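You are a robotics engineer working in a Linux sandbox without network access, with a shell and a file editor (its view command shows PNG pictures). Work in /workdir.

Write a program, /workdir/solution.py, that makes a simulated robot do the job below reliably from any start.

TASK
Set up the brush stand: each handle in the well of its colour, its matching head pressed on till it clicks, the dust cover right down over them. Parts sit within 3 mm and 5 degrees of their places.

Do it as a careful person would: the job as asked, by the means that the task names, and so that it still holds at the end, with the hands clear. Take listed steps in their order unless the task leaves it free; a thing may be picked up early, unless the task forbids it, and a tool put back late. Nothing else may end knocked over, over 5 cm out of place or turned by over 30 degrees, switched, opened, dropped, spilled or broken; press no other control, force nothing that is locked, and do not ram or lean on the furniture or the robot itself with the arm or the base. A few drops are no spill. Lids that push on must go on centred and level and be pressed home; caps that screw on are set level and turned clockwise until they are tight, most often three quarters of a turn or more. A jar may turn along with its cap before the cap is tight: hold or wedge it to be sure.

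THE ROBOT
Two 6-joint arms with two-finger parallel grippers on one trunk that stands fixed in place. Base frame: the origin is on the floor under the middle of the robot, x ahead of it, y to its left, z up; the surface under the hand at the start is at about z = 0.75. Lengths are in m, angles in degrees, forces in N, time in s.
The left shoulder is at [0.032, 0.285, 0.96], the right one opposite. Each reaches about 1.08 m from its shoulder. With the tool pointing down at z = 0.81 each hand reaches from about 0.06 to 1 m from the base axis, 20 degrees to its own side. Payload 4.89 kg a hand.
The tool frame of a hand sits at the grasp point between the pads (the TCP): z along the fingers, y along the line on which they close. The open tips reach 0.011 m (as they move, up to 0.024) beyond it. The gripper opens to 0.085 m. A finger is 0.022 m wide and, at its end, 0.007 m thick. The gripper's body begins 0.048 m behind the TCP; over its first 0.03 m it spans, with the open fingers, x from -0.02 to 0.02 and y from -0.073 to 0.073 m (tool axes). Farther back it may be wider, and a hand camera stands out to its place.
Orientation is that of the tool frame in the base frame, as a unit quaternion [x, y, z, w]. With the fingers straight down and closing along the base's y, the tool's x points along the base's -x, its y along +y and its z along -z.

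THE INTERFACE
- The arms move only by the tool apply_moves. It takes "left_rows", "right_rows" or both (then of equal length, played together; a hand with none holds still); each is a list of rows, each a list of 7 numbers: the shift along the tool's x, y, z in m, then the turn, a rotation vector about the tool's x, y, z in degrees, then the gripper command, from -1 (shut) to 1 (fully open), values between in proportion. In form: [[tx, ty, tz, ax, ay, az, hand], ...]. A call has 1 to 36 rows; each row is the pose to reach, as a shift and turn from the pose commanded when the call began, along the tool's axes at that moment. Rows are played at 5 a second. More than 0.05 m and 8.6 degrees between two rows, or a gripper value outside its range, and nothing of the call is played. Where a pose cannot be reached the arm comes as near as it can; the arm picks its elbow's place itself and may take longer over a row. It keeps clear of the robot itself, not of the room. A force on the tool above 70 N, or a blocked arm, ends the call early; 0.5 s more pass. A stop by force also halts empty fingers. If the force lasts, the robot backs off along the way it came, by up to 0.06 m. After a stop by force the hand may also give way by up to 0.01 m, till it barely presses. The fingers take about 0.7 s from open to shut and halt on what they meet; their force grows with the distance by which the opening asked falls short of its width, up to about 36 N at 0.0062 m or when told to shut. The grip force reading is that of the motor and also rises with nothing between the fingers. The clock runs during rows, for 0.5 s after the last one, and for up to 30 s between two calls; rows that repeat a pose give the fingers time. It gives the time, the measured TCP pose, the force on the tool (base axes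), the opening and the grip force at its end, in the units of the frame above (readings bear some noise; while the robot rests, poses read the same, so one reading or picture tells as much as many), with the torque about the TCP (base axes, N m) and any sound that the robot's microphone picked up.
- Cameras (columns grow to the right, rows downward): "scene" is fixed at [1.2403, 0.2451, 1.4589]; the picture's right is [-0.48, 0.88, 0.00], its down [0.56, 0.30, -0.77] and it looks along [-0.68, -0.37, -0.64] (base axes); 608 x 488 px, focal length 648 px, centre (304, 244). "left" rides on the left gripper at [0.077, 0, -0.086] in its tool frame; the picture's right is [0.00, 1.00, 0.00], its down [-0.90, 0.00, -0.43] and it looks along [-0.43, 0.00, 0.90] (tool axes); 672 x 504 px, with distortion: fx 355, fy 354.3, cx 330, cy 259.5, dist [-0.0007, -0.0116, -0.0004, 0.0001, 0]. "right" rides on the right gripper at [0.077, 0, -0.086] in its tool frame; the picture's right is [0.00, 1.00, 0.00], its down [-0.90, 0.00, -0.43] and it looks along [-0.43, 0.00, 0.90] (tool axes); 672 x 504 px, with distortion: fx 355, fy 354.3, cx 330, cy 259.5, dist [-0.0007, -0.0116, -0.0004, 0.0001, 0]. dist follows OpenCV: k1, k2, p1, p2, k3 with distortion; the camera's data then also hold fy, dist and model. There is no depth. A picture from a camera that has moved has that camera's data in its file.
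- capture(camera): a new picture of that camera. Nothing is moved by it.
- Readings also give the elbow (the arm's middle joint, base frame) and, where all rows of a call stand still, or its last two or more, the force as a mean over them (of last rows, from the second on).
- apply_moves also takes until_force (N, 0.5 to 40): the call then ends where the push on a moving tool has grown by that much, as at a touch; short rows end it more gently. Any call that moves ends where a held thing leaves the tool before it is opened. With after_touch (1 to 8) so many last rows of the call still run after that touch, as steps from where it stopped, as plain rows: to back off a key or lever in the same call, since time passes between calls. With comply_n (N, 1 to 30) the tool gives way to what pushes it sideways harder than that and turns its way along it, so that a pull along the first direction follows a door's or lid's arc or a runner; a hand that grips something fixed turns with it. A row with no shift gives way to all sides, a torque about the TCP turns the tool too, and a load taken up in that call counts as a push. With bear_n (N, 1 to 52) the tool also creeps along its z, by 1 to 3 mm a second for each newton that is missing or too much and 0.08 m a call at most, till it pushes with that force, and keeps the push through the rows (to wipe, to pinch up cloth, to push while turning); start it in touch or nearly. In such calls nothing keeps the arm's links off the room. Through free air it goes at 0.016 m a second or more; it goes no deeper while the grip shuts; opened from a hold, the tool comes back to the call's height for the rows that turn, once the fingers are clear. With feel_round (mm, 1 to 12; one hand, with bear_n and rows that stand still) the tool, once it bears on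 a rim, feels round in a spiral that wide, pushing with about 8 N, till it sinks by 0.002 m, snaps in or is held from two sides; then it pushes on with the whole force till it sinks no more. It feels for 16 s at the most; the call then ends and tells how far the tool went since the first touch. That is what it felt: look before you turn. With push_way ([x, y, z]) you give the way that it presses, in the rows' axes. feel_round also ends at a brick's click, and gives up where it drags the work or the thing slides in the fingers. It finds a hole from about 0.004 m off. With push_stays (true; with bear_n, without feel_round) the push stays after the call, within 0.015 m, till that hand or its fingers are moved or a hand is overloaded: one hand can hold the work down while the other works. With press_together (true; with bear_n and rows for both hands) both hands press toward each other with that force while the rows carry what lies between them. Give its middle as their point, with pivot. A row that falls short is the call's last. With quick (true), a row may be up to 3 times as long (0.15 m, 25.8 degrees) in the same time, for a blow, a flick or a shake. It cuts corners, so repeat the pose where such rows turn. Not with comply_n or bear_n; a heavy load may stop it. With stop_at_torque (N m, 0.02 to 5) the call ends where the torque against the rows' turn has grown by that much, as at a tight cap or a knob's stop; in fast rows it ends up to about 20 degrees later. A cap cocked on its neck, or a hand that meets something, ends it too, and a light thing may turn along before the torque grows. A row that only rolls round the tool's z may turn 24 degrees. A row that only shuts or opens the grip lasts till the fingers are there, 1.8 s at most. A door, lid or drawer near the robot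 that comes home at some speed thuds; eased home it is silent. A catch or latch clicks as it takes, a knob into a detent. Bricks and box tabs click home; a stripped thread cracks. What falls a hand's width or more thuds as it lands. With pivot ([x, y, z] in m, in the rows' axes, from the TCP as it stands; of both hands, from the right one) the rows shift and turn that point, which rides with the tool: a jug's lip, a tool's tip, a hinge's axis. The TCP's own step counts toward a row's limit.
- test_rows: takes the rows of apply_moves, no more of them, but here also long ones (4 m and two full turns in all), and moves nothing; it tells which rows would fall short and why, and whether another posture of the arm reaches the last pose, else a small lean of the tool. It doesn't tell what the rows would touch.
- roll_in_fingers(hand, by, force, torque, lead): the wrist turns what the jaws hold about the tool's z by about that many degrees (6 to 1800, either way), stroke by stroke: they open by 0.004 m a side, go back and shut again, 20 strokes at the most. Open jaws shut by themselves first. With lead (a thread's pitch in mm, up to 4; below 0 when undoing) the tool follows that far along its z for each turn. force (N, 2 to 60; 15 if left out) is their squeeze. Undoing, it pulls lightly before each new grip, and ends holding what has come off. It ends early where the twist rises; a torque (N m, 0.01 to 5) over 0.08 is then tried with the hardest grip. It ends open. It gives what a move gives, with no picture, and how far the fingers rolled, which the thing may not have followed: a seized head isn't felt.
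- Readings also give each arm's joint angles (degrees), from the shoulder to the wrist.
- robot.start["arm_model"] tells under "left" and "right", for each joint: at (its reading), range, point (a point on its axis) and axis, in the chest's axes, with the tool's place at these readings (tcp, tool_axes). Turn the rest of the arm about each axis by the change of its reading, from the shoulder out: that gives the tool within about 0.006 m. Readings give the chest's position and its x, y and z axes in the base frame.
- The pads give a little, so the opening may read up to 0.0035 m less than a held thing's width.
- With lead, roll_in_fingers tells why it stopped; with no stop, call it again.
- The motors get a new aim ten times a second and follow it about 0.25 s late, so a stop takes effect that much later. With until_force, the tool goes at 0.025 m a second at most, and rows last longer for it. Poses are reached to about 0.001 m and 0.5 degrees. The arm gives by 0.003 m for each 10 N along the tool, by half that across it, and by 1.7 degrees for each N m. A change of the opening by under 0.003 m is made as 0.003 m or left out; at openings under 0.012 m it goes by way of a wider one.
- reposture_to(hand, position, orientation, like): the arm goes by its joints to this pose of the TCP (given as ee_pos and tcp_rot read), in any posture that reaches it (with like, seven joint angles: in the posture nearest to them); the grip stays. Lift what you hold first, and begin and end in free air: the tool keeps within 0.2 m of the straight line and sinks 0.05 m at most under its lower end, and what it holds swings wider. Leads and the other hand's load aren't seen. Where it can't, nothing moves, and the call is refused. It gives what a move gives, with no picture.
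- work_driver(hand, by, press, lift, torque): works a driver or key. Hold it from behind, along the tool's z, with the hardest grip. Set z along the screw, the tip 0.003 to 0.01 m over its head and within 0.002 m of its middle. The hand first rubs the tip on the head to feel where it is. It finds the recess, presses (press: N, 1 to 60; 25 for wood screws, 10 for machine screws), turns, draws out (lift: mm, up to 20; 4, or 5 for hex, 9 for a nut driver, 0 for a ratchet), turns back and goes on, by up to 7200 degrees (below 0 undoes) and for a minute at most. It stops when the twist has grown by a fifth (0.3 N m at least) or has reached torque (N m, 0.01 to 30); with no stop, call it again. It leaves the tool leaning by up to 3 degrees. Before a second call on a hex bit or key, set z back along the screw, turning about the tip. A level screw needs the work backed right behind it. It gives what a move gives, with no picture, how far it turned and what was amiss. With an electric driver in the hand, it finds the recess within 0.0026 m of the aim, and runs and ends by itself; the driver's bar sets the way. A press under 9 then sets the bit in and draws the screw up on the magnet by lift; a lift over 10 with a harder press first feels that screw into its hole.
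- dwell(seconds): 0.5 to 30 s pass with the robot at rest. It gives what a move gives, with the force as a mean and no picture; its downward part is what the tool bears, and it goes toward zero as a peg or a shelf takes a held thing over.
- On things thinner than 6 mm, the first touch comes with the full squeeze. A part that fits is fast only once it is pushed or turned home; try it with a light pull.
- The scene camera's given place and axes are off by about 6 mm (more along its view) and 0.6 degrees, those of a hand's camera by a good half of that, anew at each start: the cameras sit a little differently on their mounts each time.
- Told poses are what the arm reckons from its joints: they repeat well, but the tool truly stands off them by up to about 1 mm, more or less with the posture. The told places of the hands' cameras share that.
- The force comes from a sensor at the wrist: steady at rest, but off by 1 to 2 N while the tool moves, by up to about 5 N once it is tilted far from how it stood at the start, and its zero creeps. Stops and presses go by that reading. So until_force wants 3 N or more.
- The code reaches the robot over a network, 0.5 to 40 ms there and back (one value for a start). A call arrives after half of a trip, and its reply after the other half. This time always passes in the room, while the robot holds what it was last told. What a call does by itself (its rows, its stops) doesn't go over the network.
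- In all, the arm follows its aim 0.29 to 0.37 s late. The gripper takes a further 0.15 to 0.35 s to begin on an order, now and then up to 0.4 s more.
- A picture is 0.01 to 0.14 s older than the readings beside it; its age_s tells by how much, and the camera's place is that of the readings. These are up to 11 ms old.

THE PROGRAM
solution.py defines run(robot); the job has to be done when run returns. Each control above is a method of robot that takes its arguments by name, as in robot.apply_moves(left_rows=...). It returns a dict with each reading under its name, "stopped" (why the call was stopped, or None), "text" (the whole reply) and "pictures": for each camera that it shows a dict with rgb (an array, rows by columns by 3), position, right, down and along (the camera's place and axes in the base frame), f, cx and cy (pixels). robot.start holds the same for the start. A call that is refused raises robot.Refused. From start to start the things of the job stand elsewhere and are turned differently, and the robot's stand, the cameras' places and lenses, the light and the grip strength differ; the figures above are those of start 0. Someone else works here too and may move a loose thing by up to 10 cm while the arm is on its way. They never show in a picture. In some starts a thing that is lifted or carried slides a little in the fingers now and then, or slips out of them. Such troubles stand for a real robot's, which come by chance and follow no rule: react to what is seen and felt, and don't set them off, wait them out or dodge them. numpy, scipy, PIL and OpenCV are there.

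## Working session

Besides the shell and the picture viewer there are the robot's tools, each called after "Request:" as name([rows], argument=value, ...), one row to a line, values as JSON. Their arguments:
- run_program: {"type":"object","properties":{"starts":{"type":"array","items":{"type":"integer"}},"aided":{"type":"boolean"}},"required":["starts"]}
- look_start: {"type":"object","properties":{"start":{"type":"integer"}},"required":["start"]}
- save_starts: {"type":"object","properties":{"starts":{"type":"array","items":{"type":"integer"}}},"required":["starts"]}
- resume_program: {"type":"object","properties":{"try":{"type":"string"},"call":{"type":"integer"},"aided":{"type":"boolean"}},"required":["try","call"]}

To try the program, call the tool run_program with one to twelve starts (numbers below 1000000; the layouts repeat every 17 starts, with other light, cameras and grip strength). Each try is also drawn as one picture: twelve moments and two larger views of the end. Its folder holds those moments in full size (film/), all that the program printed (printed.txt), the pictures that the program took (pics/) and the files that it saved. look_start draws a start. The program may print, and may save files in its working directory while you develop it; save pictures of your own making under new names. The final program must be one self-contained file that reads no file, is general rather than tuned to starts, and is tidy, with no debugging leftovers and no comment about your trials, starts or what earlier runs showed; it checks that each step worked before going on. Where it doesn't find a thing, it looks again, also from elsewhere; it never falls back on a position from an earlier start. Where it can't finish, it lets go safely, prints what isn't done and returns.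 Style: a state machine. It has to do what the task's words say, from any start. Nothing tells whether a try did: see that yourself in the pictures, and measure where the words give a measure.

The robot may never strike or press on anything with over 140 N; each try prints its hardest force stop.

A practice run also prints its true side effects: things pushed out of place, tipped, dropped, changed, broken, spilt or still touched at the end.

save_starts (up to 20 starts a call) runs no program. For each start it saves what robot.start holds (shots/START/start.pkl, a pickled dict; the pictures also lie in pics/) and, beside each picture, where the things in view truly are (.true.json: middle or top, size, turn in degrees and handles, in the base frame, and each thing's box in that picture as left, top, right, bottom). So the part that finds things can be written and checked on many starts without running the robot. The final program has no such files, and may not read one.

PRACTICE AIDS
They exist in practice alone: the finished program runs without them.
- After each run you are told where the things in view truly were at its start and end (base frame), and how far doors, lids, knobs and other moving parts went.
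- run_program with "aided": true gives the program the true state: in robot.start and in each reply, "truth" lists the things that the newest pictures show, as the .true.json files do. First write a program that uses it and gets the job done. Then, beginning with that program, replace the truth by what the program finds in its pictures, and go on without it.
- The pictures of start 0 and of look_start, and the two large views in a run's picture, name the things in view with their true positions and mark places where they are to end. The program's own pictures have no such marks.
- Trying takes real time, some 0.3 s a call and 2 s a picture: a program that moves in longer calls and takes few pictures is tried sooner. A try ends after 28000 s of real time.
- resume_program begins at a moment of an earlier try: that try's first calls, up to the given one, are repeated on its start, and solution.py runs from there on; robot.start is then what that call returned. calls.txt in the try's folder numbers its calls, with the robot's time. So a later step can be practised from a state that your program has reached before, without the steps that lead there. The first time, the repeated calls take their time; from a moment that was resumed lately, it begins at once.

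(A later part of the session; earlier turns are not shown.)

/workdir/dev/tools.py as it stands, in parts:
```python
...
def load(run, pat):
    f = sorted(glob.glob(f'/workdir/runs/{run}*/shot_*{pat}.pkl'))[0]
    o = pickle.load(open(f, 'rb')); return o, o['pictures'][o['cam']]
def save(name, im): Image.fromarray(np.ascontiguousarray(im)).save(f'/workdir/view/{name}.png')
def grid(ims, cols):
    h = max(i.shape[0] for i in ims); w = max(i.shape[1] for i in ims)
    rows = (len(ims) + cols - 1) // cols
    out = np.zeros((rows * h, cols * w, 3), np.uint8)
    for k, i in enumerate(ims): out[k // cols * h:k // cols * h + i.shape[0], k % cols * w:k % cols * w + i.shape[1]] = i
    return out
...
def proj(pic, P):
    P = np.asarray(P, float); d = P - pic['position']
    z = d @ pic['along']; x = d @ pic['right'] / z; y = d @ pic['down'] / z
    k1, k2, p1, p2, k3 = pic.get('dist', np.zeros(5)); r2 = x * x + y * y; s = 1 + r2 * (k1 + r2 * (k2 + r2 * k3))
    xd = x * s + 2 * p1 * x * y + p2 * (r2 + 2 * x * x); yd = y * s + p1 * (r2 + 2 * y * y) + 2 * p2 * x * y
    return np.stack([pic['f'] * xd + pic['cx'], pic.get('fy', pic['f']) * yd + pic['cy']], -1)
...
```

```bash
cd /workdir/dev; cat > base.py <<'E'
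import pickle, time, os
import numpy as np
from scipy.spatial.transform import Rotation as Rot

def tool_R(yaw=0.0, pitch=0.0):
    cy, sy, cp, sp = np.cos(np.radians(yaw)), np.sin(np.radians(yaw)), np.cos(np.radians(pitch)), np.sin(np.radians(pitch))
    return np.array([[-cy * cp, -sy, cy * sp], [-sy * cp, cy, sy * sp], [-sp, 0, -cp]])

def ik(h, p, R):
    m = np.array([1, 1 if h == 'right' else -1, 1.0])
    x, z = R[:, 0] * m, R[:, 2] * m
    d = np.asarray(p) * m - 0.242 * z - [0.06, -0.42, 0.96]
    q1 = np.arctan2(d[1], d[0]) - np.arcsin(0.134 / np.hypot(d[0], d[1]))
    e, n = np.array([np.cos(q1), np.sin(q1), 0]), np.array([-np.sin(q1), np.cos(q1), 0])
    q6 = np.arccos(z @ n); b = np.arctan2(z @ e, -z[2]); u = e * np.cos(b) + [0, 0, np.sin(b)]
    r, hh = d @ e - 0.1 * np.cos(b), d[2] - 0.1 * np.sin(b)
    c = (r * r + hh * hh - 0.425 ** 2 - 0.392 ** 2) / (2 * 0.425 * 0.392)
    if abs(c) > 1: return None
    q4 = np.arccos(c); q2 = np.arctan2(r, hh) - np.arctan2(0.392 * np.sin(q4), 0.425 + 0.392 * c)
    return np.degrees([q1, q2, 0, q4, q2 + q4 + b, q6, np.arctan2(-x @ np.cross(z, u), -x @ u)])

def ok(h, p, R):
    q = ik(h, p, R)
    return q is not None and q[3] > 20 and abs(q[6]) < 170

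class Rig:
    def __init__(s, robot, quiet=False):
        s.r = robot; s.last = robot.start; s.grip = {'left': 1.0, 'right': 1.0}; s.n = 0; s.quiet = quiet
    def pose(s, h):
        return np.array(s.last[h + '_ee_pos'], float), Rot.from_quat(s.last[h + '_tcp_rot']).as_matrix()
    def rows(s, h, p, R, grip, step=0.04, ang=8.0):
        p0, R0 = s.pose(h)
        d = R0.T @ (np.array(p) - p0); w = Rot.from_matrix(R0.T @ R).as_rotvec(degrees=True)
        n = int(max(1, np.ceil(np.linalg.norm(d) / step), np.ceil(np.linalg.norm(w) / ang)))
        return [[*map(float, d * k / n), *map(float, w * k / n), float(grip)] for k in range(1, n + 1)]
    def move(s, h, p=None, R=None, width=None, step=0.04, ang=8.0, hold=2, **kw):
        if p is None: p = s.pose(h)[0]
        if R is None: R = s.pose(h)[1]
        if width is not None: s.grip[h] = 2 * width / 0.085 - 1
        rows = s.rows(h, p, R, s.grip[h], step, ang)
        rows += [rows[-1]] * hold
        s.last = s.r.apply_moves(**{h + '_rows': rows}, **kw)
        if not s.quiet or s.last['stopped']: s.show(h, p, R)
        return s.last
    def show(s, h, p=None, R=None, tag=''):
        pm, Rm = s.pose(h)
        if p is None: p, R = pm, Rm
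        err = (pm - p) * 1000; ae = Rot.from_matrix(Rm @ R.T).as_rotvec(degrees=True); L = s.last
        extra = [l for l in L['text'].split('\n') if not l.startswith(('left', 'right', 'chest', 'time_s'))]
        print(f"{tag}{h[0]} t={L['time_s']} at {np.round(pm*1000,1)} err {np.round(err,1)} {np.round(ae,1)} F {L[h+'_force']} M {L[h+'_moment']} w {L[h+'_gripper_width']} ff {L[h+'_finger_force']}", extra or '')
    def snap(s, cam, tag=''):
        o = s.r.capture(camera=cam)
        rec = dict(o); rec['tag'] = tag; rec['cam'] = cam
        for k, v in s.last.items():
            if k not in rec: rec[k] = v
        pickle.dump(rec, open(f'shot_{s.n:03d}_{cam}_{tag}.pkl', 'wb')); s.n += 1
        return rec
def cam_at(target, dist, R, up=0.0):
    """TCP place such that the hand camera sees target from dist, 'up' degrees above the picture's middle."""
    a = np.radians(25.5 - up)
    along = R @ np.array([-np.sin(a), 0, np.cos(a)])
    return np.array(target) - dist * along - R @ np.array([0.077, 0, -0.086])
E
cat > collect.py <<'E'
def run(robot):
    g = Rig(robot, quiet=True)
    by = {}
    for t in robot.start['truth']: by.setdefault(t['name'], []).append(t)
    pickle.dump(robot.start['truth'], open('truth.pkl', 'wb'))
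    stand = np.array(by['brush stand'][0]['centre']) + [0, 0, 0.021]; hb = np.array(by['brush head board'][0]['centre'])
    hs = np.mean([t['centre'] for t in by['brush handle']], axis=0); cov = np.array(by['dust cover'][0]['centre']) + [0, 0, 0.07]
    def view(h, target, dist, yaw, pitch, tag, up=8):
        for dp in range(0, 60, 5):
            R = tool_R(yaw, pitch + dp); p = cam_at(target, dist, R, up)
            if ok(h, p, R):
                g.move(h, p, R); g.snap(h, tag); return
        print('no view', tag)
    g.move('left', [0.55, 0.40, 1.08], tool_R(0, 10))
    g.move('right', [0.72, -0.25, 1.08], tool_R(0, 0), width=0.085); g.snap('right', 'surveyR')
    view('right', hb, 0.28, 0, -10, 'heads_a')
    view('right', hb, 0.26, 40, 25, 'heads_b')
    view('right', hb, 0.26, -40, 25, 'heads_c')
    g.move('right', stand + [-0.1, 0, 0.16], tool_R(0, 10))
    view('right', stand, 0.24, 0, 0, 'stand_a')
    view('right', stand, 0.22, 0, 35, 'stand_b')
    view('right', stand, 0.22, 55, 15, 'stand_c')
    view('right', stand, 0.22, -45, 15, 'stand_d')
    view('right', stand, 0.19, 10, 10, 'stand_e')
    g.move('right', [0.6, -0.35, 1.05], tool_R(0, 10))
    g.move('left', [0.72, 0.18, 1.10], tool_R(0, 0)); g.snap('left', 'surveyL')
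    view('left', cov, 0.24, 0, 0, 'cover_a')
    view('left', cov, 0.24, -35, 25, 'cover_b')
    view('left', hs + [0, 0, 0.02], 0.22, 0, 30, 'handles_a')
    view('left', hs + [0, 0, 0.02], 0.24, -35, 30, 'handles_b')
    g.move('left', [0.65, 0.1, 1.05], tool_R(0, 10))
    g.move('left', stand + [-0.12, 0.02, 0.2], tool_R(0, 20))
    view('left', stand, 0.26, -10, 15, 'lstand_a')
    view('left', stand, 0.24, 30, 30, 'lstand_b')
E
cat base.py collect.py > ../solution.py; python3 -c "
from base import *
import glob
for f in sorted(glob.glob('/workdir/runs/002*/shot*pkl'))[::4]:
    o=pickle.load(open(f,'rb'))
    for h in ('left','right'): print(np.round(ik(h,o[h+'_ee_pos'],Rot.from_quat(o[h+'_tcp_rot']).as_matrix())-o[h+'_joint angles'],1))
"
```

```text
[-0.  0.  0.  0. -0.  0. -0.]
[0. 0. 0. 0. 0. 0. 0.]
[-0.  0.  0.  0. -0.  0. -0.]
[ 0.  -0.1  0.  -0.  -0.2 -0.  -0. ]
[-0.  -0.1  0.   0.1  0.1  0.  -0. ]
[ 0.   0.   0.  -0.  -0.1  0.  -0.1]
[ 0.   0.   0.  -0.1 -0.1 -0.1 -0.2]
[-0.1 -0.   0.   0.   0.1 -0.  -0.1]
[ 0.   0.   0.  -0.1 -0.1 -0.1 -0.2]
[-0.1 -0.   0.   0.   0.1 -0.  -0.1]
```

Request:
run_program(starts=[0,2,6,8,11,16], aided=true)

```text
start 0: the program ran to its end; ended at 48 s after 37 calls; force stops 0; side effects: none; picture: runs/004_start0/film.png
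truly, at the start (base frame, m): brush stand middle [0.846, -0.128, 0.771], turned -91.0 degrees; brush handle middle [0.733, 0.1, 0.801], turned 98.0 degrees; brush handle middle [0.715, 0.224, 0.801], turned 98.0 degrees; brush handle middle [0.739, 0.058, 0.801], turned 98.0 degrees; brush handle middle [0.727, 0.141, 0.801], turned 98.0 degrees; brush handle middle [0.721, 0.183, 0.801], turned 98.0 degrees; dust cover middle [0.816, 0.154, 0.843], turned 98.0 degrees; powder brush head middle [0.717, -0.306, 0.788], turned 102.0 degrees; blusher brush head middle [0.743, -0.43, 0.785], turned 102.0 degrees; contour brush head middle [0.726, -0.348, 0.782], turned 102.0 degrees; blending brush head middle [0.708, -0.265, 0.781], turned 102.0 degrees; shader brush head middle [0.734, -0.389, 0.778], turned 102.0 degrees; brush head board middle [0.726, -0.348, 0.758], turned -78.0 degrees; handle board middle [0.777, 0.148, 0.765], turned -82.0 degrees; brush pot middle [0.965, -0.275, 0.798], turned -90.0 degrees
truly, at the end (base frame, m): brush stand middle [0.846, -0.128, 0.771], turned -91.0 degrees; brush handle middle [0.733, 0.1, 0.801], turned 98.0 degrees; brush handle middle [0.715, 0.224, 0.801], turned 98.0 degrees; brush handle middle [0.739, 0.058, 0.801], turned 98.0 degrees; brush handle middle [0.727, 0.141, 0.801], turned 98.0 degrees; brush handle middle [0.721, 0.183, 0.801], turned 98.0 degrees; dust cover middle [0.816, 0.154, 0.843], turned 98.0 degrees; powder brush head middle [0.717, -0.306, 0.788], turned 102.0 degrees; blusher brush head middle [0.743, -0.43, 0.785], turned 102.0 degrees; contour brush head middle [0.726, -0.348, 0.782], turned 102.0 degrees; blending brush head middle [0.708, -0.265, 0.781], turned 102.0 degrees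; shader brush head middle [0.734, -0.389, 0.778], turned 102.0 degrees; brush pot middle [0.965, -0.275, 0.798], turned -90.0 degrees; brush head board middle [0.726, -0.348, 0.758], turned -78.0 degrees; swatch tile middle [0.995, -0.08, 0.757], turned -86.0 degrees; vanity tray middle [0.995, -0.08, 0.761], turned -90.0 degrees
truly, parts that move: pencil drawer slides from 0 (shut) to 190 (open) mm: 68 at the start, 68 to 68 on the way, 68 at the end

start 2: the program ran to its end; ended at 48 s after 35 calls; force stops 0; side effects: none; picture: runs/004_start2/film.png
truly, at the start (base frame, m): brush stand middle [0.898, -0.156, 0.771], turned -94.0 degrees; brush handle middle [0.745, 0.118, 0.801], turned 88.0 degrees; brush handle middle [0.75, 0.244, 0.801], turned 88.0 degrees; brush handle middle [0.744, 0.076, 0.801], turned 88.0 degrees; brush handle middle [0.747, 0.16, 0.801], turned 88.0 degrees; brush handle middle [0.748, 0.202, 0.801], turned 88.0 degrees; dust cover middle [0.837, 0.157, 0.843], turned 88.0 degrees; powder brush head middle [0.769, -0.333, 0.788], turned 92.0 degrees; blusher brush head middle [0.795, -0.503, 0.766], turned -124.0 degrees; contour brush head middle [0.77, -0.375, 0.782], turned 92.0 degrees; blending brush head middle [0.807, -0.245, 0.757], turned 93.0 degrees; shader brush head middle [0.782, -0.41, 0.765], turned -13.0 degrees; brush head board middle [0.77, -0.375, 0.758], turned -88.0 degrees; handle board middle [0.797, 0.158, 0.765], turned -92.0 degrees
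truly, at the end (base frame, m): brush stand middle [0.898, -0.156, 0.771], turned -94.0 degrees; brush handle middle [0.745, 0.118, 0.801], turned 88.0 degrees; brush handle middle [0.75, 0.244, 0.801], turned 88.0 degrees; brush handle middle [0.744, 0.076, 0.801], turned 88.0 degrees; brush handle middle [0.747, 0.16, 0.801], turned 88.0 degrees; brush handle middle [0.748, 0.202, 0.801], turned 88.0 degrees; dust cover middle [0.837, 0.157, 0.843], turned 88.0 degrees; powder brush head middle [0.769, -0.333, 0.788], turned 92.0 degrees; blusher brush head middle [0.795, -0.503, 0.766], turned -124.0 degrees; contour brush head middle [0.77, -0.375, 0.782], turned 92.0 degrees; blending brush head middle [0.807, -0.245, 0.757], turned 93.0 degrees; shader brush head middle [0.782, -0.41, 0.765], turned -13.0 degrees; brush pot middle [1.015, -0.275, 0.798], turned -90.0 degrees; swatch tile middle [1.045, -0.08, 0.757], turned -86.0 degrees; vanity tray middle [1.045, -0.08, 0.761], turned -90.0 degrees; brush head board middle [0.77, -0.375, 0.758], turned -88.0 degrees
truly, parts that move: pencil drawer slides from 0 (shut) to 190 (open) mm: 68 at the start, 68 to 68 on the way, 68 at the end; top desk drawer slides from 0 (shut) to 343 (open) mm: 0 at the start, 0 to 0 on the way, 0 at the end
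no view lstand_b

start 6: the program ran to its end; ended at 50 s after 37 calls; force stops 0; side effects: none; picture: runs/004_start6/film.png
truly, at the start (base frame, m): brush stand middle [0.89, 0.022, 0.771], turned -88.0 degrees; brush handle middle [0.79, 0.222, 0.801], turned 91.0 degrees; brush handle middle [0.789, 0.348, 0.801], turned 91.0 degrees; brush handle middle [0.791, 0.18, 0.801], turned 91.0 degrees; brush handle middle [0.79, 0.264, 0.801], turned 91.0 degrees; brush handle middle [0.789, 0.306, 0.801], turned 91.0 degrees; dust cover middle [0.88, 0.265, 0.843], turned 91.0 degrees; powder brush head middle [0.796, -0.188, 0.788], turned 91.0 degrees; blusher brush head middle [0.798, -0.314, 0.785], turned 91.0 degrees; contour brush head middle [0.796, -0.23, 0.782], turned 91.0 degrees; blending brush head middle [0.749, -0.147, 0.757], turned -173.0 degrees; shader brush head middle [0.779, -0.267, 0.765], turned -87.0 degrees; brush head board middle [0.796, -0.23, 0.758], turned -89.0 degrees; handle board middle [0.84, 0.264, 0.765], turned -89.0 degrees
truly, at the end (base frame, m): brush stand middle [0.89, 0.022, 0.771], turned -88.0 degrees; brush handle middle [0.79, 0.222, 0.801], turned 91.0 degrees; brush handle middle [0.789, 0.348, 0.801], turned 91.0 degrees; brush handle middle [0.791, 0.18, 0.801], turned 91.0 degrees; brush handle middle [0.79, 0.264, 0.801], turned 91.0 degrees; brush handle middle [0.789, 0.306, 0.801], turned 91.0 degrees; dust cover middle [0.88, 0.265, 0.843], turned 91.0 degrees; powder brush head middle [0.796, -0.188, 0.788], turned 91.0 degrees; blusher brush head middle [0.798, -0.314, 0.785], turned 91.0 degrees; contour brush head middle [0.796, -0.23, 0.782], turned 91.0 degrees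; blending brush head middle [0.749, -0.147, 0.757], turned -173.0 degrees; shader brush head middle [0.779, -0.267, 0.765], turned -87.0 degrees; brush pot middle [1.015, -0.125, 0.798], turned -90.0 degrees; brush head board middle [0.796, -0.23, 0.758], turned -89.0 degrees; swatch tile middle [1.045, 0.07, 0.757], turned -86.0 degrees; vanity tray middle [1.045, 0.07, 0.761], turned -90.0 degrees
truly, parts that move: pencil drawer slides from 0 (shut) to 190 (open) mm: 68 at the start, 68 to 68 on the way, 68 at the end

start 8: the program ran to its end; ended at 48 s after 37 calls; force stops 0; side effects: none; picture: runs/004_start8/film.png
truly, at the start (base frame, m): brush stand middle [0.76, -0.023, 0.771], turned -85.0 degrees; brush handle middle [0.671, 0.202, 0.801], turned 98.0 degrees; brush handle middle [0.653, 0.327, 0.801], turned 98.0 degrees; brush handle middle [0.677, 0.161, 0.801], turned 98.0 degrees; brush handle middle [0.665, 0.244, 0.801], turned 98.0 degrees; brush handle middle [0.659, 0.285, 0.801], turned 98.0 degrees; dust cover middle [0.754, 0.257, 0.843], turned 98.0 degrees; powder brush head middle [0.666, -0.242, 0.788], turned 91.0 degrees; blusher brush head middle [0.713, -0.368, 0.767], turned 11.0 degrees; contour brush head middle [0.667, -0.284, 0.782], turned 91.0 degrees; blending brush head middle [0.665, -0.2, 0.781], turned 91.0 degrees; shader brush head middle [0.668, -0.326, 0.778], turned 91.0 degrees; handle board middle [0.715, 0.251, 0.765], turned -82.0 degrees; brush head board middle [0.667, -0.284, 0.758], turned -89.0 degrees
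truly, at the end (base frame, m): brush stand middle [0.76, -0.023, 0.771], turned -85.0 degrees; brush handle middle [0.671, 0.202, 0.801], turned 98.0 degrees; brush handle middle [0.653, 0.327, 0.801], turned 98.0 degrees; brush handle middle [0.677, 0.161, 0.801], turned 98.0 degrees; brush handle middle [0.665, 0.244, 0.801], turned 98.0 degrees; brush handle middle [0.659, 0.285, 0.801], turned 98.0 degrees; dust cover middle [0.754, 0.257, 0.843], turned 98.0 degrees; powder brush head middle [0.666, -0.242, 0.788], turned 91.0 degrees; blusher brush head middle [0.713, -0.368, 0.767], turned 11.0 degrees; contour brush head middle [0.667, -0.284, 0.782], turned 91.0 degrees; blending brush head middle [0.665, -0.2, 0.781], turned 91.0 degrees; shader brush head middle [0.668, -0.326, 0.778], turned 91.0 degrees; brush pot middle [0.915, -0.175, 0.798], turned -90.0 degrees; brush head board middle [0.667, -0.284, 0.758], turned -89.0 degrees; swatch tile middle [0.945, 0.02, 0.757], turned -86.0 degrees; vanity tray middle [0.945, 0.02, 0.761], turned -90.0 degrees
truly, parts that move: pencil drawer slides from 0 (shut) to 190 (open) mm: 68 at the start, 68 to 68 on the way, 68 at the end

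start 11: the program ran to its end; ended at 49 s after 37 calls; force stops 0; side effects: none; picture: runs/004_start11/film.png
truly, at the start (base frame, m): brush stand middle [0.865, -0.017, 0.771], turned 107.0 degrees; brush handle middle [0.742, 0.23, 0.801], turned 89.0 degrees; brush handle middle [0.743, 0.356, 0.801], turned 89.0 degrees; brush handle middle [0.741, 0.188, 0.801], turned 89.0 degrees; brush handle middle [0.742, 0.272, 0.801], turned 89.0 degrees; brush handle middle [0.743, 0.314, 0.801], turned 89.0 degrees; dust cover middle [0.832, 0.271, 0.843], turned 89.0 degrees; powder brush head middle [0.734, -0.277, 0.762], turned -94.0 degrees; blusher brush head middle [0.747, -0.422, 0.76], turned 29.0 degrees; contour brush head middle [0.809, -0.3, 0.782], turned 105.0 degrees; blending brush head middle [0.826, -0.201, 0.757], turned 20.0 degrees; shader brush head middle [0.775, -0.365, 0.757], turned 81.0 degrees; handle board middle [0.792, 0.272, 0.765], turned -91.0 degrees; brush head board middle [0.809, -0.3, 0.758], turned -75.0 degrees
truly, at the end (base frame, m): brush stand middle [0.865, -0.017, 0.771], turned 107.0 degrees; brush handle middle [0.742, 0.23, 0.801], turned 89.0 degrees; brush handle middle [0.743, 0.356, 0.801], turned 89.0 degrees; brush handle middle [0.741, 0.188, 0.801], turned 89.0 degrees; brush handle middle [0.742, 0.272, 0.801], turned 89.0 degrees; brush handle middle [0.743, 0.314, 0.801], turned 89.0 degrees; dust cover middle [0.832, 0.271, 0.843], turned 89.0 degrees; powder brush head middle [0.734, -0.277, 0.762], turned -94.0 degrees; blusher brush head middle [0.747, -0.422, 0.76], turned 29.0 degrees; contour brush head middle [0.809, -0.3, 0.782], turned 105.0 degrees; blending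 brush head middle [0.826, -0.201, 0.757], turned 20.0 degrees; shader brush head middle [0.775, -0.365, 0.757], turned 81.0 degrees; brush pot middle [1.015, -0.175, 0.798], turned -90.0 degrees; swatch tile middle [1.045, 0.02, 0.757], turned -86.0 degrees; vanity tray middle [1.045, 0.02, 0.761], turned -90.0 degrees; brush head board middle [0.809, -0.3, 0.758], turned -75.0 degrees
truly, parts that move: pencil drawer slides from 0 (shut) to 190 (open) mm: 68 at the start, 68 to 68 on the way, 68 at the end; top desk drawer slides from 0 (shut) to 343 (open) mm: 0 at the start, 0 to 0 on the way, 0 at the end

start 16: the program ran to its end; ended at 48 s after 35 calls; force stops 0; side effects: none; picture: runs/004_start16/film.png
truly, at the start (base frame, m): brush stand middle [0.901, -0.211, 0.771], turned -92.0 degrees; brush handle middle [0.784, 0.096, 0.801], turned 84.0 degrees; brush handle middle [0.796, 0.221, 0.801], turned 84.0 degrees; brush handle middle [0.78, 0.054, 0.801], turned 84.0 degrees; brush handle middle [0.788, 0.137, 0.801], turned 84.0 degrees; brush handle middle [0.792, 0.179, 0.801], turned 84.0 degrees; dust cover middle [0.878, 0.129, 0.843], turned 84.0 degrees; powder brush head middle [0.787, -0.335, 0.788], turned 97.0 degrees; blusher brush head middle [0.763, -0.482, 0.767], turned -142.0 degrees; contour brush head middle [0.792, -0.377, 0.782], turned 97.0 degrees; blending brush head middle [0.782, -0.294, 0.781], turned 97.0 degrees; shader brush head middle [0.817, -0.408, 0.766], turned -128.0 degrees; handle board middle [0.838, 0.133, 0.765], turned -96.0 degrees; brush head board middle [0.792, -0.377, 0.758], turned -83.0 degrees
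truly, at the end (base frame, m): brush stand middle [0.901, -0.211, 0.771], turned -92.0 degrees; brush handle middle [0.784, 0.096, 0.801], turned 84.0 degrees; brush handle middle [0.796, 0.221, 0.801], turned 84.0 degrees; brush handle middle [0.78, 0.054, 0.801], turned 84.0 degrees; brush handle middle [0.788, 0.137, 0.801], turned 84.0 degrees; brush handle middle [0.792, 0.179, 0.801], turned 84.0 degrees; dust cover middle [0.878, 0.129, 0.843], turned 84.0 degrees; powder brush head middle [0.787, -0.335, 0.788], turned 97.0 degrees; blusher brush head middle [0.763, -0.482, 0.767], turned -142.0 degrees; contour brush head middle [0.792, -0.377, 0.782], turned 97.0 degrees; blending brush head middle [0.782, -0.294, 0.781], turned 97.0 degrees; shader brush head middle [0.817, -0.408, 0.766], turned -128.0 degrees; brush head board middle [0.792, -0.377, 0.758], turned -83.0 degrees; brush pot middle [1.015, -0.275, 0.798], turned -90.0 degrees; swatch tile middle [1.045, -0.08, 0.757], turned -86.0 degrees; vanity tray middle [1.045, -0.08, 0.761], turned -90.0 degrees
truly, parts that move: pencil drawer slides from 0 (shut) to 190 (open) mm: 68 at the start, 68 to 68 on the way, 68 at the end
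no view lstand_b
```

```bash
cd /workdir/dev; python3 -c "
from tools import *
ims=[load('004_start'+r+'/',t)[1]['rgb'] if 0 else load('004_start'+r,t)[1]['rgb'] for r in ['16'] for t in ['surveyR','heads_a','heads_b','stand_c','surveyL','cover_a','cover_b','handles_a','lstand_a']]
save('a',grid(ims,3))
"
```

```text
(no output)
```

View /workdir/view/a.png

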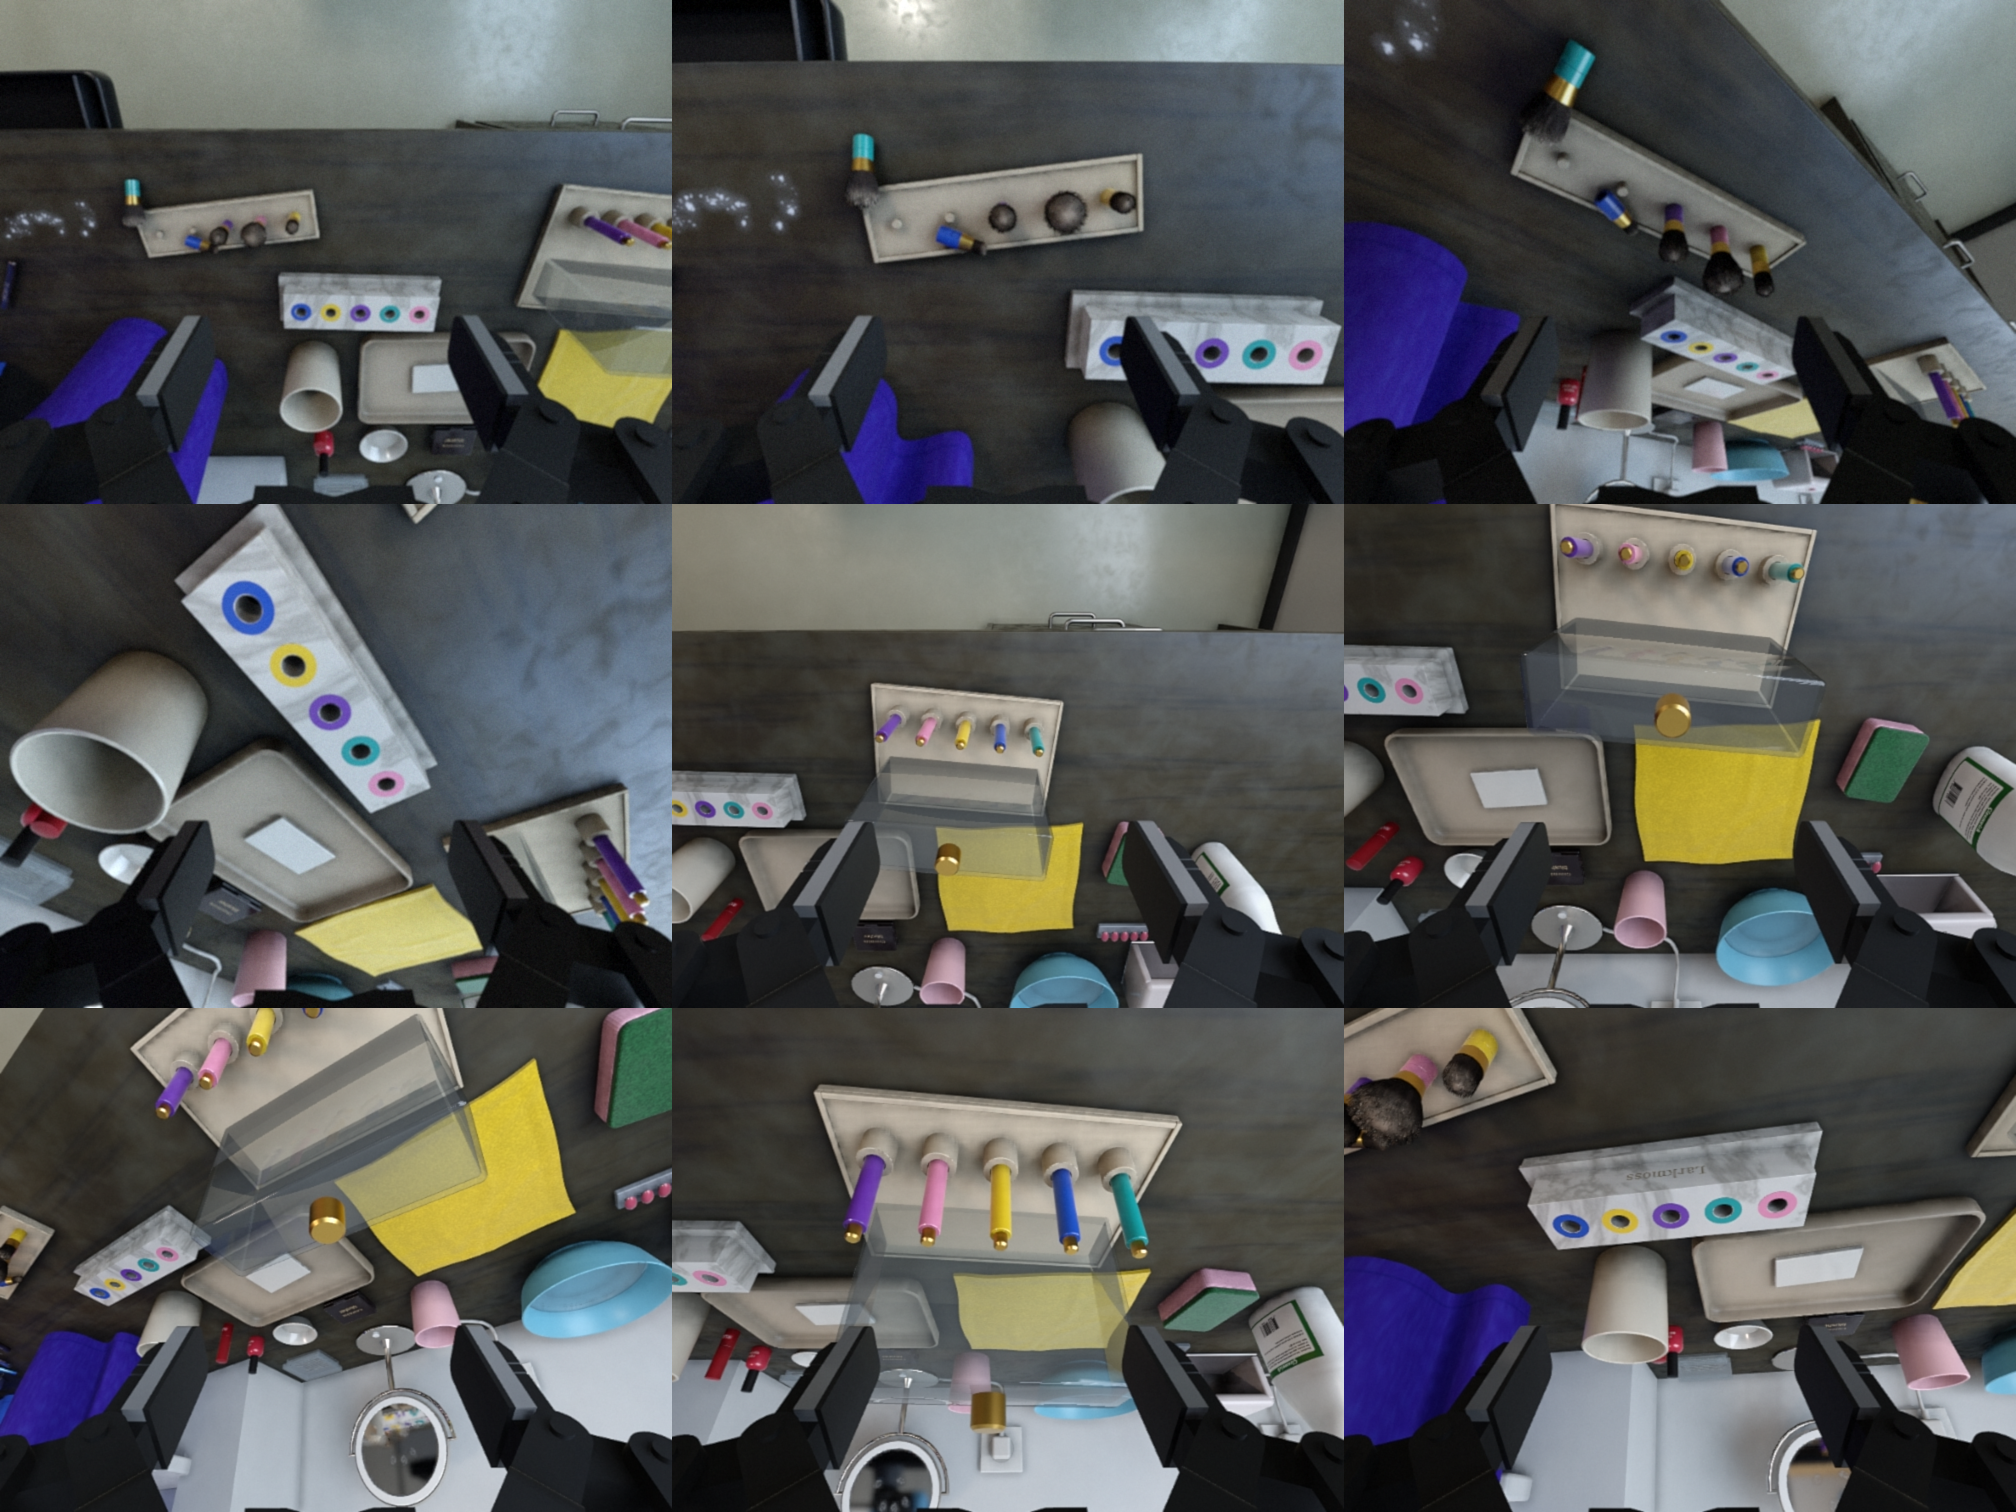

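```bash
cd /workdir/dev; cat > colours.py <<'E'
from tools import *
import json
def hsv(c):
    return cv2.cvtColor(np.float32(c).reshape(1,1,3)/255,cv2.COLOR_RGB2HSV)[0,0]
def at(p,P):
    uv=proj(p,P).reshape(-1,2); uv=np.clip(np.round(uv).astype(int),0,[671,503]); return np.median(p['rgb'][uv[:,1],uv[:,0]],0)
f=lambda c:'%3.0f/%.2f/%.2f'%tuple(hsv(c))
for r in [0,2,6,8,11,16]:
    run=f'004_start{r}/'
    T=pickle.load(open(f'/workdir/runs/{run}truth.pkl','rb')); by={}
    for t in T: by.setdefault(t['name'],[]).append(t)
    s=by['brush stand'][0]; a=np.radians(s['yaw']); e=np.array([np.cos(a),np.sin(a),0])
    ld=lambda t:(lambda o:o['pictures'][o['cam']])(pickle.load(open(glob.glob(f'/workdir/runs/{run}shot*_{t}.pkl')[0],'rb')))
    ang=np.linspace(0,6.28,24); circ=np.stack([np.cos(ang),np.sin(ang),0*ang],1)
    for tag in ['stand_a','lstand_a']:
        p=ld(tag); c=np.array(s['centre'])+[0,0,0.021]
        print(r,tag[:7],[f(at(p,c+e*0.036*k+circ*0.0105)) for k in range(-2,3)],'marble',at(p,c+np.cross(e,[0,0,1])*0.02+e*np.linspace(-.08,.08,20)[:,None]))
    p=ld('handles_a'); H=sorted(by['brush handle'],key=lambda t:t['centre'][1])
    print(r,'handles',[f(at(p,np.array(t['centre'])+np.linspace(-.01,.02,9)[:,None]*[0,0,1])) for t in np.array(H)[[1,4,0,2,3]]])
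    p=ld('heads_b'); 
    N=['powder','blusher','contour','blending','shader']
    print(r,'sleeves',[f(at(p,np.array([*by[n+' brush head'][0]['centre'][:2],0.762])+np.linspace(0,.006,9)[:,None]*[0,0,1])) if not by[n+' brush head'][0]['tilt'] else '-'*13 for n in N],'gold',f(at(p,np.array([*by['contour brush head'][0]['centre'][:2],0.773])+np.linspace(0,.004,9)[:,None]*[0,0,1])), 'knob',f(at(ld('cover_b'),np.array(by['dust cover'][0]['centre'])+[0,0,0.078]+circ*0.004)))
E
python3 colours.py
```

```text
0 stand_a ['310/0.22/0.85', '189/0.38/0.75', '246/0.35/0.80', ' 60/0.35/0.85', '222/0.41/0.82'] marble [206.5 219.  227.5]
0 lstand_ ['309/0.22/0.72', '186/0.64/0.62', '259/0.57/0.63', ' 54/0.65/0.73', '225/0.67/0.64'] marble [166.  176.5 185. ]
0 handles ['325/0.33/0.78', '184/0.64/0.38', '264/0.68/0.68', ' 52/0.82/0.68', '223/0.75/0.48']
0 sleeves ['332/0.31/0.62', '182/0.65/0.41', '262/0.58/0.38', ' 51/0.54/0.63', '226/0.72/0.45'] gold  37/0.56/0.58 knob  48/0.53/0.68
2 stand_a ['319/0.27/0.75', '186/0.71/0.61', '260/0.58/0.66', ' 51/0.65/0.77', '226/0.70/0.71'] marble [179.  184.5 193. ]
2 lstand_ ['326/0.29/0.73', '188/0.36/0.56', '258/0.33/0.63', ' 41/0.09/0.67', '235/0.04/0.60'] marble [168.  171.5 175.5]
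2 handles [' 19/0.12/0.63', '180/0.59/0.61', ' 35/0.11/0.65', ' 43/0.20/0.63', '243/0.12/0.71']
2 sleeves ['342/0.43/0.30', '-------------', '271/0.48/0.22', '-------------', '-------------'] gold  39/0.72/0.42 knob  43/0.57/0.65
6 stand_a ['314/0.24/0.68', '191/0.44/0.59', '242/0.39/0.61', ' 62/0.52/0.63', '222/0.42/0.61'] marble [155.  166.  174.5]
6 lstand_ ['256/0.13/0.76', '190/0.53/0.65', '254/0.55/0.68', ' 57/0.50/0.70', '223/0.78/0.67'] marble [163.5 179.  190. ]
6 handles ['319/0.36/0.62', '187/0.74/0.35', '261/0.73/0.60', ' 49/0.78/0.57', '223/0.69/0.43']
6 sleeves ['329/0.35/0.44', '185/0.71/0.41', '261/0.59/0.36', '-------------', '-------------'] gold  27/0.35/0.45 knob  49/0.52/0.59
8 stand_a ['313/0.20/0.84', '187/0.37/0.72', '253/0.34/0.74', ' 57/0.39/0.80', '234/0.41/0.77'] marble [199.5 207.  211.5]
8 lstand_ ['317/0.25/0.76', '184/0.61/0.64', '261/0.56/0.66', ' 53/0.64/0.75', '224/0.64/0.65'] marble [178.5 185.5 188.5]
8 handles ['327/0.33/0.84', '181/0.80/0.47', '264/0.64/0.73', ' 52/0.81/0.81', '222/0.79/0.60']
8 sleeves ['338/0.25/0.62', '-------------', '264/0.53/0.44', ' 48/0.24/0.76', '229/0.62/0.37'] gold 342/0.23/0.46 knob  46/0.55/0.66
11 stand_a ['304/0.24/0.87', '188/0.73/0.78', '254/0.57/0.84', ' 60/0.52/0.87', '223/0.62/0.92'] marble [205.  229.  244.5]
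11 lstand_ ['313/0.22/0.72', '188/0.42/0.62', '259/0.53/0.68', ' 55/0.39/0.79', '227/0.60/0.77'] marble [184.5 190.5 197. ]
11 handles ['330/0.36/0.68', '182/0.78/0.45', '266/0.69/0.52', ' 50/0.79/0.68', '222/0.77/0.54']
11 sleeves ['-------------', '-------------', '267/0.47/0.26', '-------------', '-------------'] gold  43/0.67/0.33 knob  43/0.60/0.66
16 stand_a ['304/0.25/0.75', '186/0.65/0.66', '260/0.59/0.70', ' 53/0.67/0.82', '223/0.78/0.75'] marble [183. 196. 206.]
16 lstand_ ['324/0.30/0.80', '185/0.71/0.62', '263/0.57/0.63', ' 48/0.50/0.77', '231/0.42/0.65'] marble [180.5 183.  187.5]
16 handles ['328/0.35/0.85', '182/0.85/0.52', '265/0.66/0.67', ' 50/0.83/0.81', '222/0.84/0.65']
16 sleeves ['338/0.43/0.29', '-------------', '266/0.58/0.22', ' 45/0.74/0.32', '-------------'] gold  41/0.71/0.37 knob  44/0.58/0.65
```

```bash
cd /workdir/dev; cat > p10_head.py <<'E'
import itertools

import cv2
import numpy as np
from scipy.optimize import least_squares
from scipy.spatial.transform import Rotation as Rot

UP = np.array([0.0, 0.0, 1.0])
TABLE_Z = 0.75

HUES = {"pink": 328.0, "teal": 182.0, "purple": 265.0, "yellow": 51.0, "blue": 223.0}
WELL_PITCH, RING_RADIUS, STAND_HEIGHT = 0.036, 0.0135, 0.042


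def unit(v):
    v = np.asarray(v, float)
    return v / np.linalg.norm(v, axis=-1, keepdims=True)


def heading(degrees):
    return np.array([np.cos(np.radians(degrees)), np.sin(np.radians(degrees)), 0.0])


def azimuth(v):
    return float(np.degrees(np.arctan2(v[1], v[0])))


def wrap(degrees, period=360.0):
    return (degrees + period / 2) % period - period / 2
E
cat > p30_vision.py <<'E'
class Camera:
    """A hand camera: its mount in the tool frame and its white balance."""

    def __init__(self, picture, position, rotation):
        axes = np.stack([picture["right"], picture["down"], picture["along"]], axis=1)
        self.told_place = rotation.T @ (picture["position"] - position)
        self.told_axes = rotation.T @ axes
        self.correction = np.zeros(6)
        self.gain = np.ones(3, np.float32)

    def mount(self):
        turn = Rot.from_rotvec(self.correction[3:]).as_matrix()
        return self.told_place + self.correction[:3], turn @ self.told_axes


class View:
    """A picture together with the tool pose that it was taken from."""

    def __init__(self, picture, camera, position, rotation):
        self.camera, self.position, self.rotation = camera, position, rotation
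        self.rgb = picture["rgb"]
        self.focal = np.array([picture["f"], picture.get("fy", picture["f"])], float)
        self.centre = np.array([picture["cx"], picture["cy"]], float)
        self.dist = np.array(picture.get("dist", np.zeros(5)), float)
        self.size = np.array(self.rgb.shape[1::-1])
        self.maps = {}
        self.place_camera()

    def place_camera(self):
        place, axes = self.camera.mount()
        self.eye, self.axes = self.position + self.rotation @ place, self.rotation @ axes

    def project(self, points):
        local = (np.asarray(points, float) - self.eye) @ self.axes
        depth = np.maximum(local[..., 2], 1e-3)
        x, y = np.clip(local[..., 0] / depth, -2, 2), np.clip(local[..., 1] / depth, -2, 2)
        k1, k2, p1, p2, k3 = self.dist
        r2 = x * x + y * y
        radial = 1 + r2 * (k1 + r2 * (k2 + r2 * k3))
        bent = np.stack([x * radial + 2 * p1 * x * y + p2 * (r2 + 2 * x * x),
                         y * radial + p1 * (r2 + 2 * y * y) + 2 * p2 * x * y], axis=-1)
        return bent * self.focal + self.centre

    def rays(self, pixels):
        bent = (np.asarray(pixels, float).reshape(-1, 1, 2) - self.centre) / self.focal
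        flat = cv2.undistortPoints(bent, np.eye(3), self.dist).reshape(-1, 2)
        return unit(np.column_stack([flat, np.ones(len(flat))]) @ self.axes.T)

    def at_height(self, pixels, z):
        rays = self.rays(pixels)
        return self.eye + rays * ((z - self.eye[2]) / np.minimum(rays[:, 2], -1e-3))[:, None]

    def hsv(self):
        if "hsv" not in self.maps:
            smooth = cv2.GaussianBlur(self.rgb.astype(np.float32) * self.camera.gain / 255, (0, 0), 0.7)
            self.maps["hsv"] = cv2.cvtColor(smooth, cv2.COLOR_RGB2HSV)
        return self.maps["hsv"]

    def strength(self, colour):
        """How strongly each pixel shows the colour: its chroma, gated by hue."""
        if colour not in self.maps:
            hue, sat, val = cv2.split(self.hsv())
            width = {"yellow": 9.0, "pink": 28.0}.get(colour, 18.0)
            off = wrap(hue - HUES[colour])
            self.maps[colour] = (sat * val * np.exp(-(off / width) ** 4)).astype(np.float32)
        return self.maps[colour]

    def mask(self, colour):
        hue, sat, val = cv2.split(self.hsv())
        least = 0.17 if colour == "pink" else 0.35
        return (self.strength(colour) > 0.5 * sat * val) & (sat > least) & (sat * val > 0.06)


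def sample(image, pixels):
    pixels = np.asarray(pixels, np.float32)
    flat = pixels.reshape(-1, 1, 2)
    out = cv2.remap(image, flat[..., 0], flat[..., 1], cv2.INTER_LINEAR, borderMode=cv2.BORDER_CONSTANT)
    return out.reshape(pixels.shape[:-1] + image.shape[2:])


def find_edges(image, pixels, normals, reach):
    """Along each outward normal, the offset of the steepest fall of the image and that fall."""
    steps = np.arange(-reach - 1.5, reach + 1.51, 0.5)
    profile = sample(image, pixels[:, None] + normals[:, None] * steps[:, None])
    fall = profile[:, :-4] - profile[:, 4:]
    best = np.clip(np.argmax(fall[:, 1:-1], axis=1) + 1, 1, fall.shape[1] - 2)
    rows = np.arange(len(best))
    a, b, c = fall[rows, best - 1], fall[rows, best], fall[rows, best + 1]
    peak = (b >= a) & (b >= c)
    shift = np.clip(0.5 * (a - c) / np.minimum(a - 2 * b + c, -1e-6), -0.5, 0.5)
    return steps[best + 2] + 0.5 * shift, np.where(peak, b, 0.0)
E
cat > t_cal.py <<'E'
import sys
from tools import *
exec(open('p10_head.py').read()); exec(open('p30_vision.py').read())
def views(run, hand, tags):
    out=[]; cam=None
    for t in tags:
        fs=glob.glob(f'/workdir/runs/{run}/shot*_{hand}_{t}.pkl')
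        if not fs: continue
        o=pickle.load(open(fs[0],'rb')); p=o['pictures'][hand]; P=np.array(o[hand+'_ee_pos']); R=Rot.from_quat(o[hand+'_tcp_rot']).as_matrix()
        cam=cam or Camera(p,P,R); v=View(p,cam,P,R); v.tag=t; out.append(v)
    return out
ORDER=['blue','yellow','purple','teal','pink']
ang=np.linspace(0,2*np.pi,32,endpoint=False); circ=np.stack([np.cos(ang),np.sin(ang),0*ang],1)
def ring_centres(v,c,e):
    out={}
    for k,col in enumerate(ORDER):
        P=c+e*0.036*(2-k); r=0.0135
        n,lab,st,cen=cv2.connectedComponentsWithStats(v.mask(col).astype(np.uint8))
        d=np.linalg.norm(cen-v.project(P),axis=1)+1e3*(st[:,4]<40); i=d.argmin()
        if d[i]>25: continue
        P=v.at_height(cen[i],c[2])[0]
        for it in range(4):
            px=v.project(P+circ*r); t=v.project(P+(circ+np.cross([0,0,1],circ)*1e-3)*r)-px; nn=unit(np.stack([t[:,1],-t[:,0]],1)); nn*=np.sign(((px-v.project(P))*nn).sum(1))[:,None]
            off,f=find_edges(v.strength(col),px,nn,3); good=f>0.4*np.percentile(f,80)
            q=px+nn*off[:,None]
            s=least_squares(lambda x:((v.project(np.array([x[0],x[1],c[2]])+circ*x[2])-q)*nn).sum(1)[good],[P[0],P[1],r],loss='soft_l1',f_scale=0.3)
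            P=np.array([*s.x[:2],c[2]]); r=s.x[2]
        if good.sum()>26 and np.sqrt(np.mean(s.fun**2))<0.35: out[k]=(v.project(P),r,np.sqrt(np.mean(s.fun**2)))
    return out
if __name__=='__main__':
  for r in [0,2,6,8,11,16]:
    run=f'004_start{r}'; T=pickle.load(open(f'/workdir/runs/{run}/truth.pkl','rb')); s=[t for t in T if t['name']=='brush stand'][0]
    c=np.array(s['centre'])+[0,0,0.021]; e=heading(s['yaw'])
    V=views(run,'right',['surveyR','stand_a','stand_b','stand_c','stand_d','stand_e']); cam=V[0].camera
    obs=[ring_centres(v,c,e) for v in V]
    def res(x,prior=True):
        cam.correction=x[:6]; out=[]
        for v,o in zip(V,obs):
            v.place_camera()
            for k,(px,_,_) in o.items(): out+=list(v.project(x[6:9]+heading(x[9])*x[10]*(2-k))-px)
        return np.r_[out,x[:3]/0.004*0.3,x[3:6]/0.008*0.3] if prior else np.array(out)
    sol=least_squares(res,np.r_[np.zeros(6),c,s['yaw'],0.036]); x=sol.x
    sd=np.sqrt(np.diag(np.linalg.inv(sol.jac.T@sol.jac)))*0.3
    print(r,[len(o) for o in obs],'mount',np.round(x[:3]*1e3,2),np.round(np.degrees(x[3:6]),2),'sd',np.round(sd[:3]*1e3,2),'stand err',np.round((x[6:9]-c)*1e3,2),'yaw',round(x[9]-s['yaw'],2),'pitch',round(x[10]*1e3,3),'rms',res(x,False).std().round(2))
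    obs=[ring_centres(v,x[6:9],e) for v in V]
    print('    per view mm',[list(np.round(np.mean([v.at_height(px,x[8])[0]-(x[6:9]+heading(x[9])*x[10]*(2-k)) for k,(px,_,_) in o.items()],0)[:2]*1e3,2).tolist()) for v,o in zip(V,obs) if o],'r',np.mean([a[1] for o in obs for a in o.values()]).round(5))
E
python3 t_cal.py
```

```text
0 [5, 5, 5, 5, 5, 5] mount [ 4.4   3.51 -1.97] [ 0.09 -0.14  0.07] sd [0.3  0.26 0.81] stand err [ 0.2  -0.39  0.47] yaw -0.38 pitch 37.917 rms 0.11
    per view mm [[0.01, 0.02], [0.0, -0.06], [0.05, -0.03], [-0.02, -0.11], [-0.08, -0.03], [0.07, 0.06]] r 0.01306
2 [4, 5, 5, 5, 5, 5] mount [ 1.04 -0.7  -2.08] [ 0.01 -0.31 -0.22] sd [0.25 0.29 0.93] stand err [-0.21 -0.38 -0.57] yaw -0.02 pitch 37.965 rms 0.2
    per view mm [[0.09, 0.03], [-0.01, 0.14], [0.13, -0.06], [-0.08, -0.21], [-0.16, -0.05], [0.16, 0.16]] r 0.01344
6 [5, 5, 5, 5, 5, 5] mount [3.39 1.8  3.87] [-0.24 -0.24 -0.12] sd [0.31 0.22 0.65] stand err [ 0.61 -0.12 -0.19] yaw 0.07 pitch 38.007 rms 0.13
    per view mm [[0.02, -0.0], [-0.11, -0.11], [0.06, -0.05], [-0.03, 0.02], [-0.04, 0.06], [0.12, 0.05]] r 0.01321
8 [5, 5, 5, 5, 5, 5] mount [  6.92   1.33 -10.21] [-0.14  0.3  -0.45] sd [0.39 0.26 0.64] stand err [0.28 0.06 0.19] yaw 0.1 pitch 38.135 rms 0.18
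    per view mm [[0.0, -0.04], [0.08, 0.11], [0.17, 0.03], [-0.18, -0.03], [-0.15, 0.12], [0.11, -0.15]] r 0.01337
11 [4, 5, 5, 5, 5, 5] mount [ 1.54 -0.74 -4.37] [ 0.03 -0.28  0.23] sd [0.33 0.26 0.83] stand err [-0.34 -0.05 -0.68] yaw -0.5 pitch 37.876 rms 0.19
    per view mm [[-0.07, -0.05], [0.07, -0.04], [-0.04, -0.25], [0.07, 0.01], [0.03, 0.03], [-0.11, 0.15]] r 0.0128
16 [5, 5, 5, 5, 5, 5] mount [ 3.01 -2.73 -3.84] [-0.29 -0.39 -0.1 ] sd [0.22 0.27 0.89] stand err [-0.15 -0.17 -0.47] yaw 0.32 pitch 37.903 rms 0.16
    per view mm [[-0.02, 0.07], [0.03, -0.11], [-0.01, -0.14], [-0.06, 0.07], [0.04, 0.12], [0.0, 0.1]] r 0.01305
```

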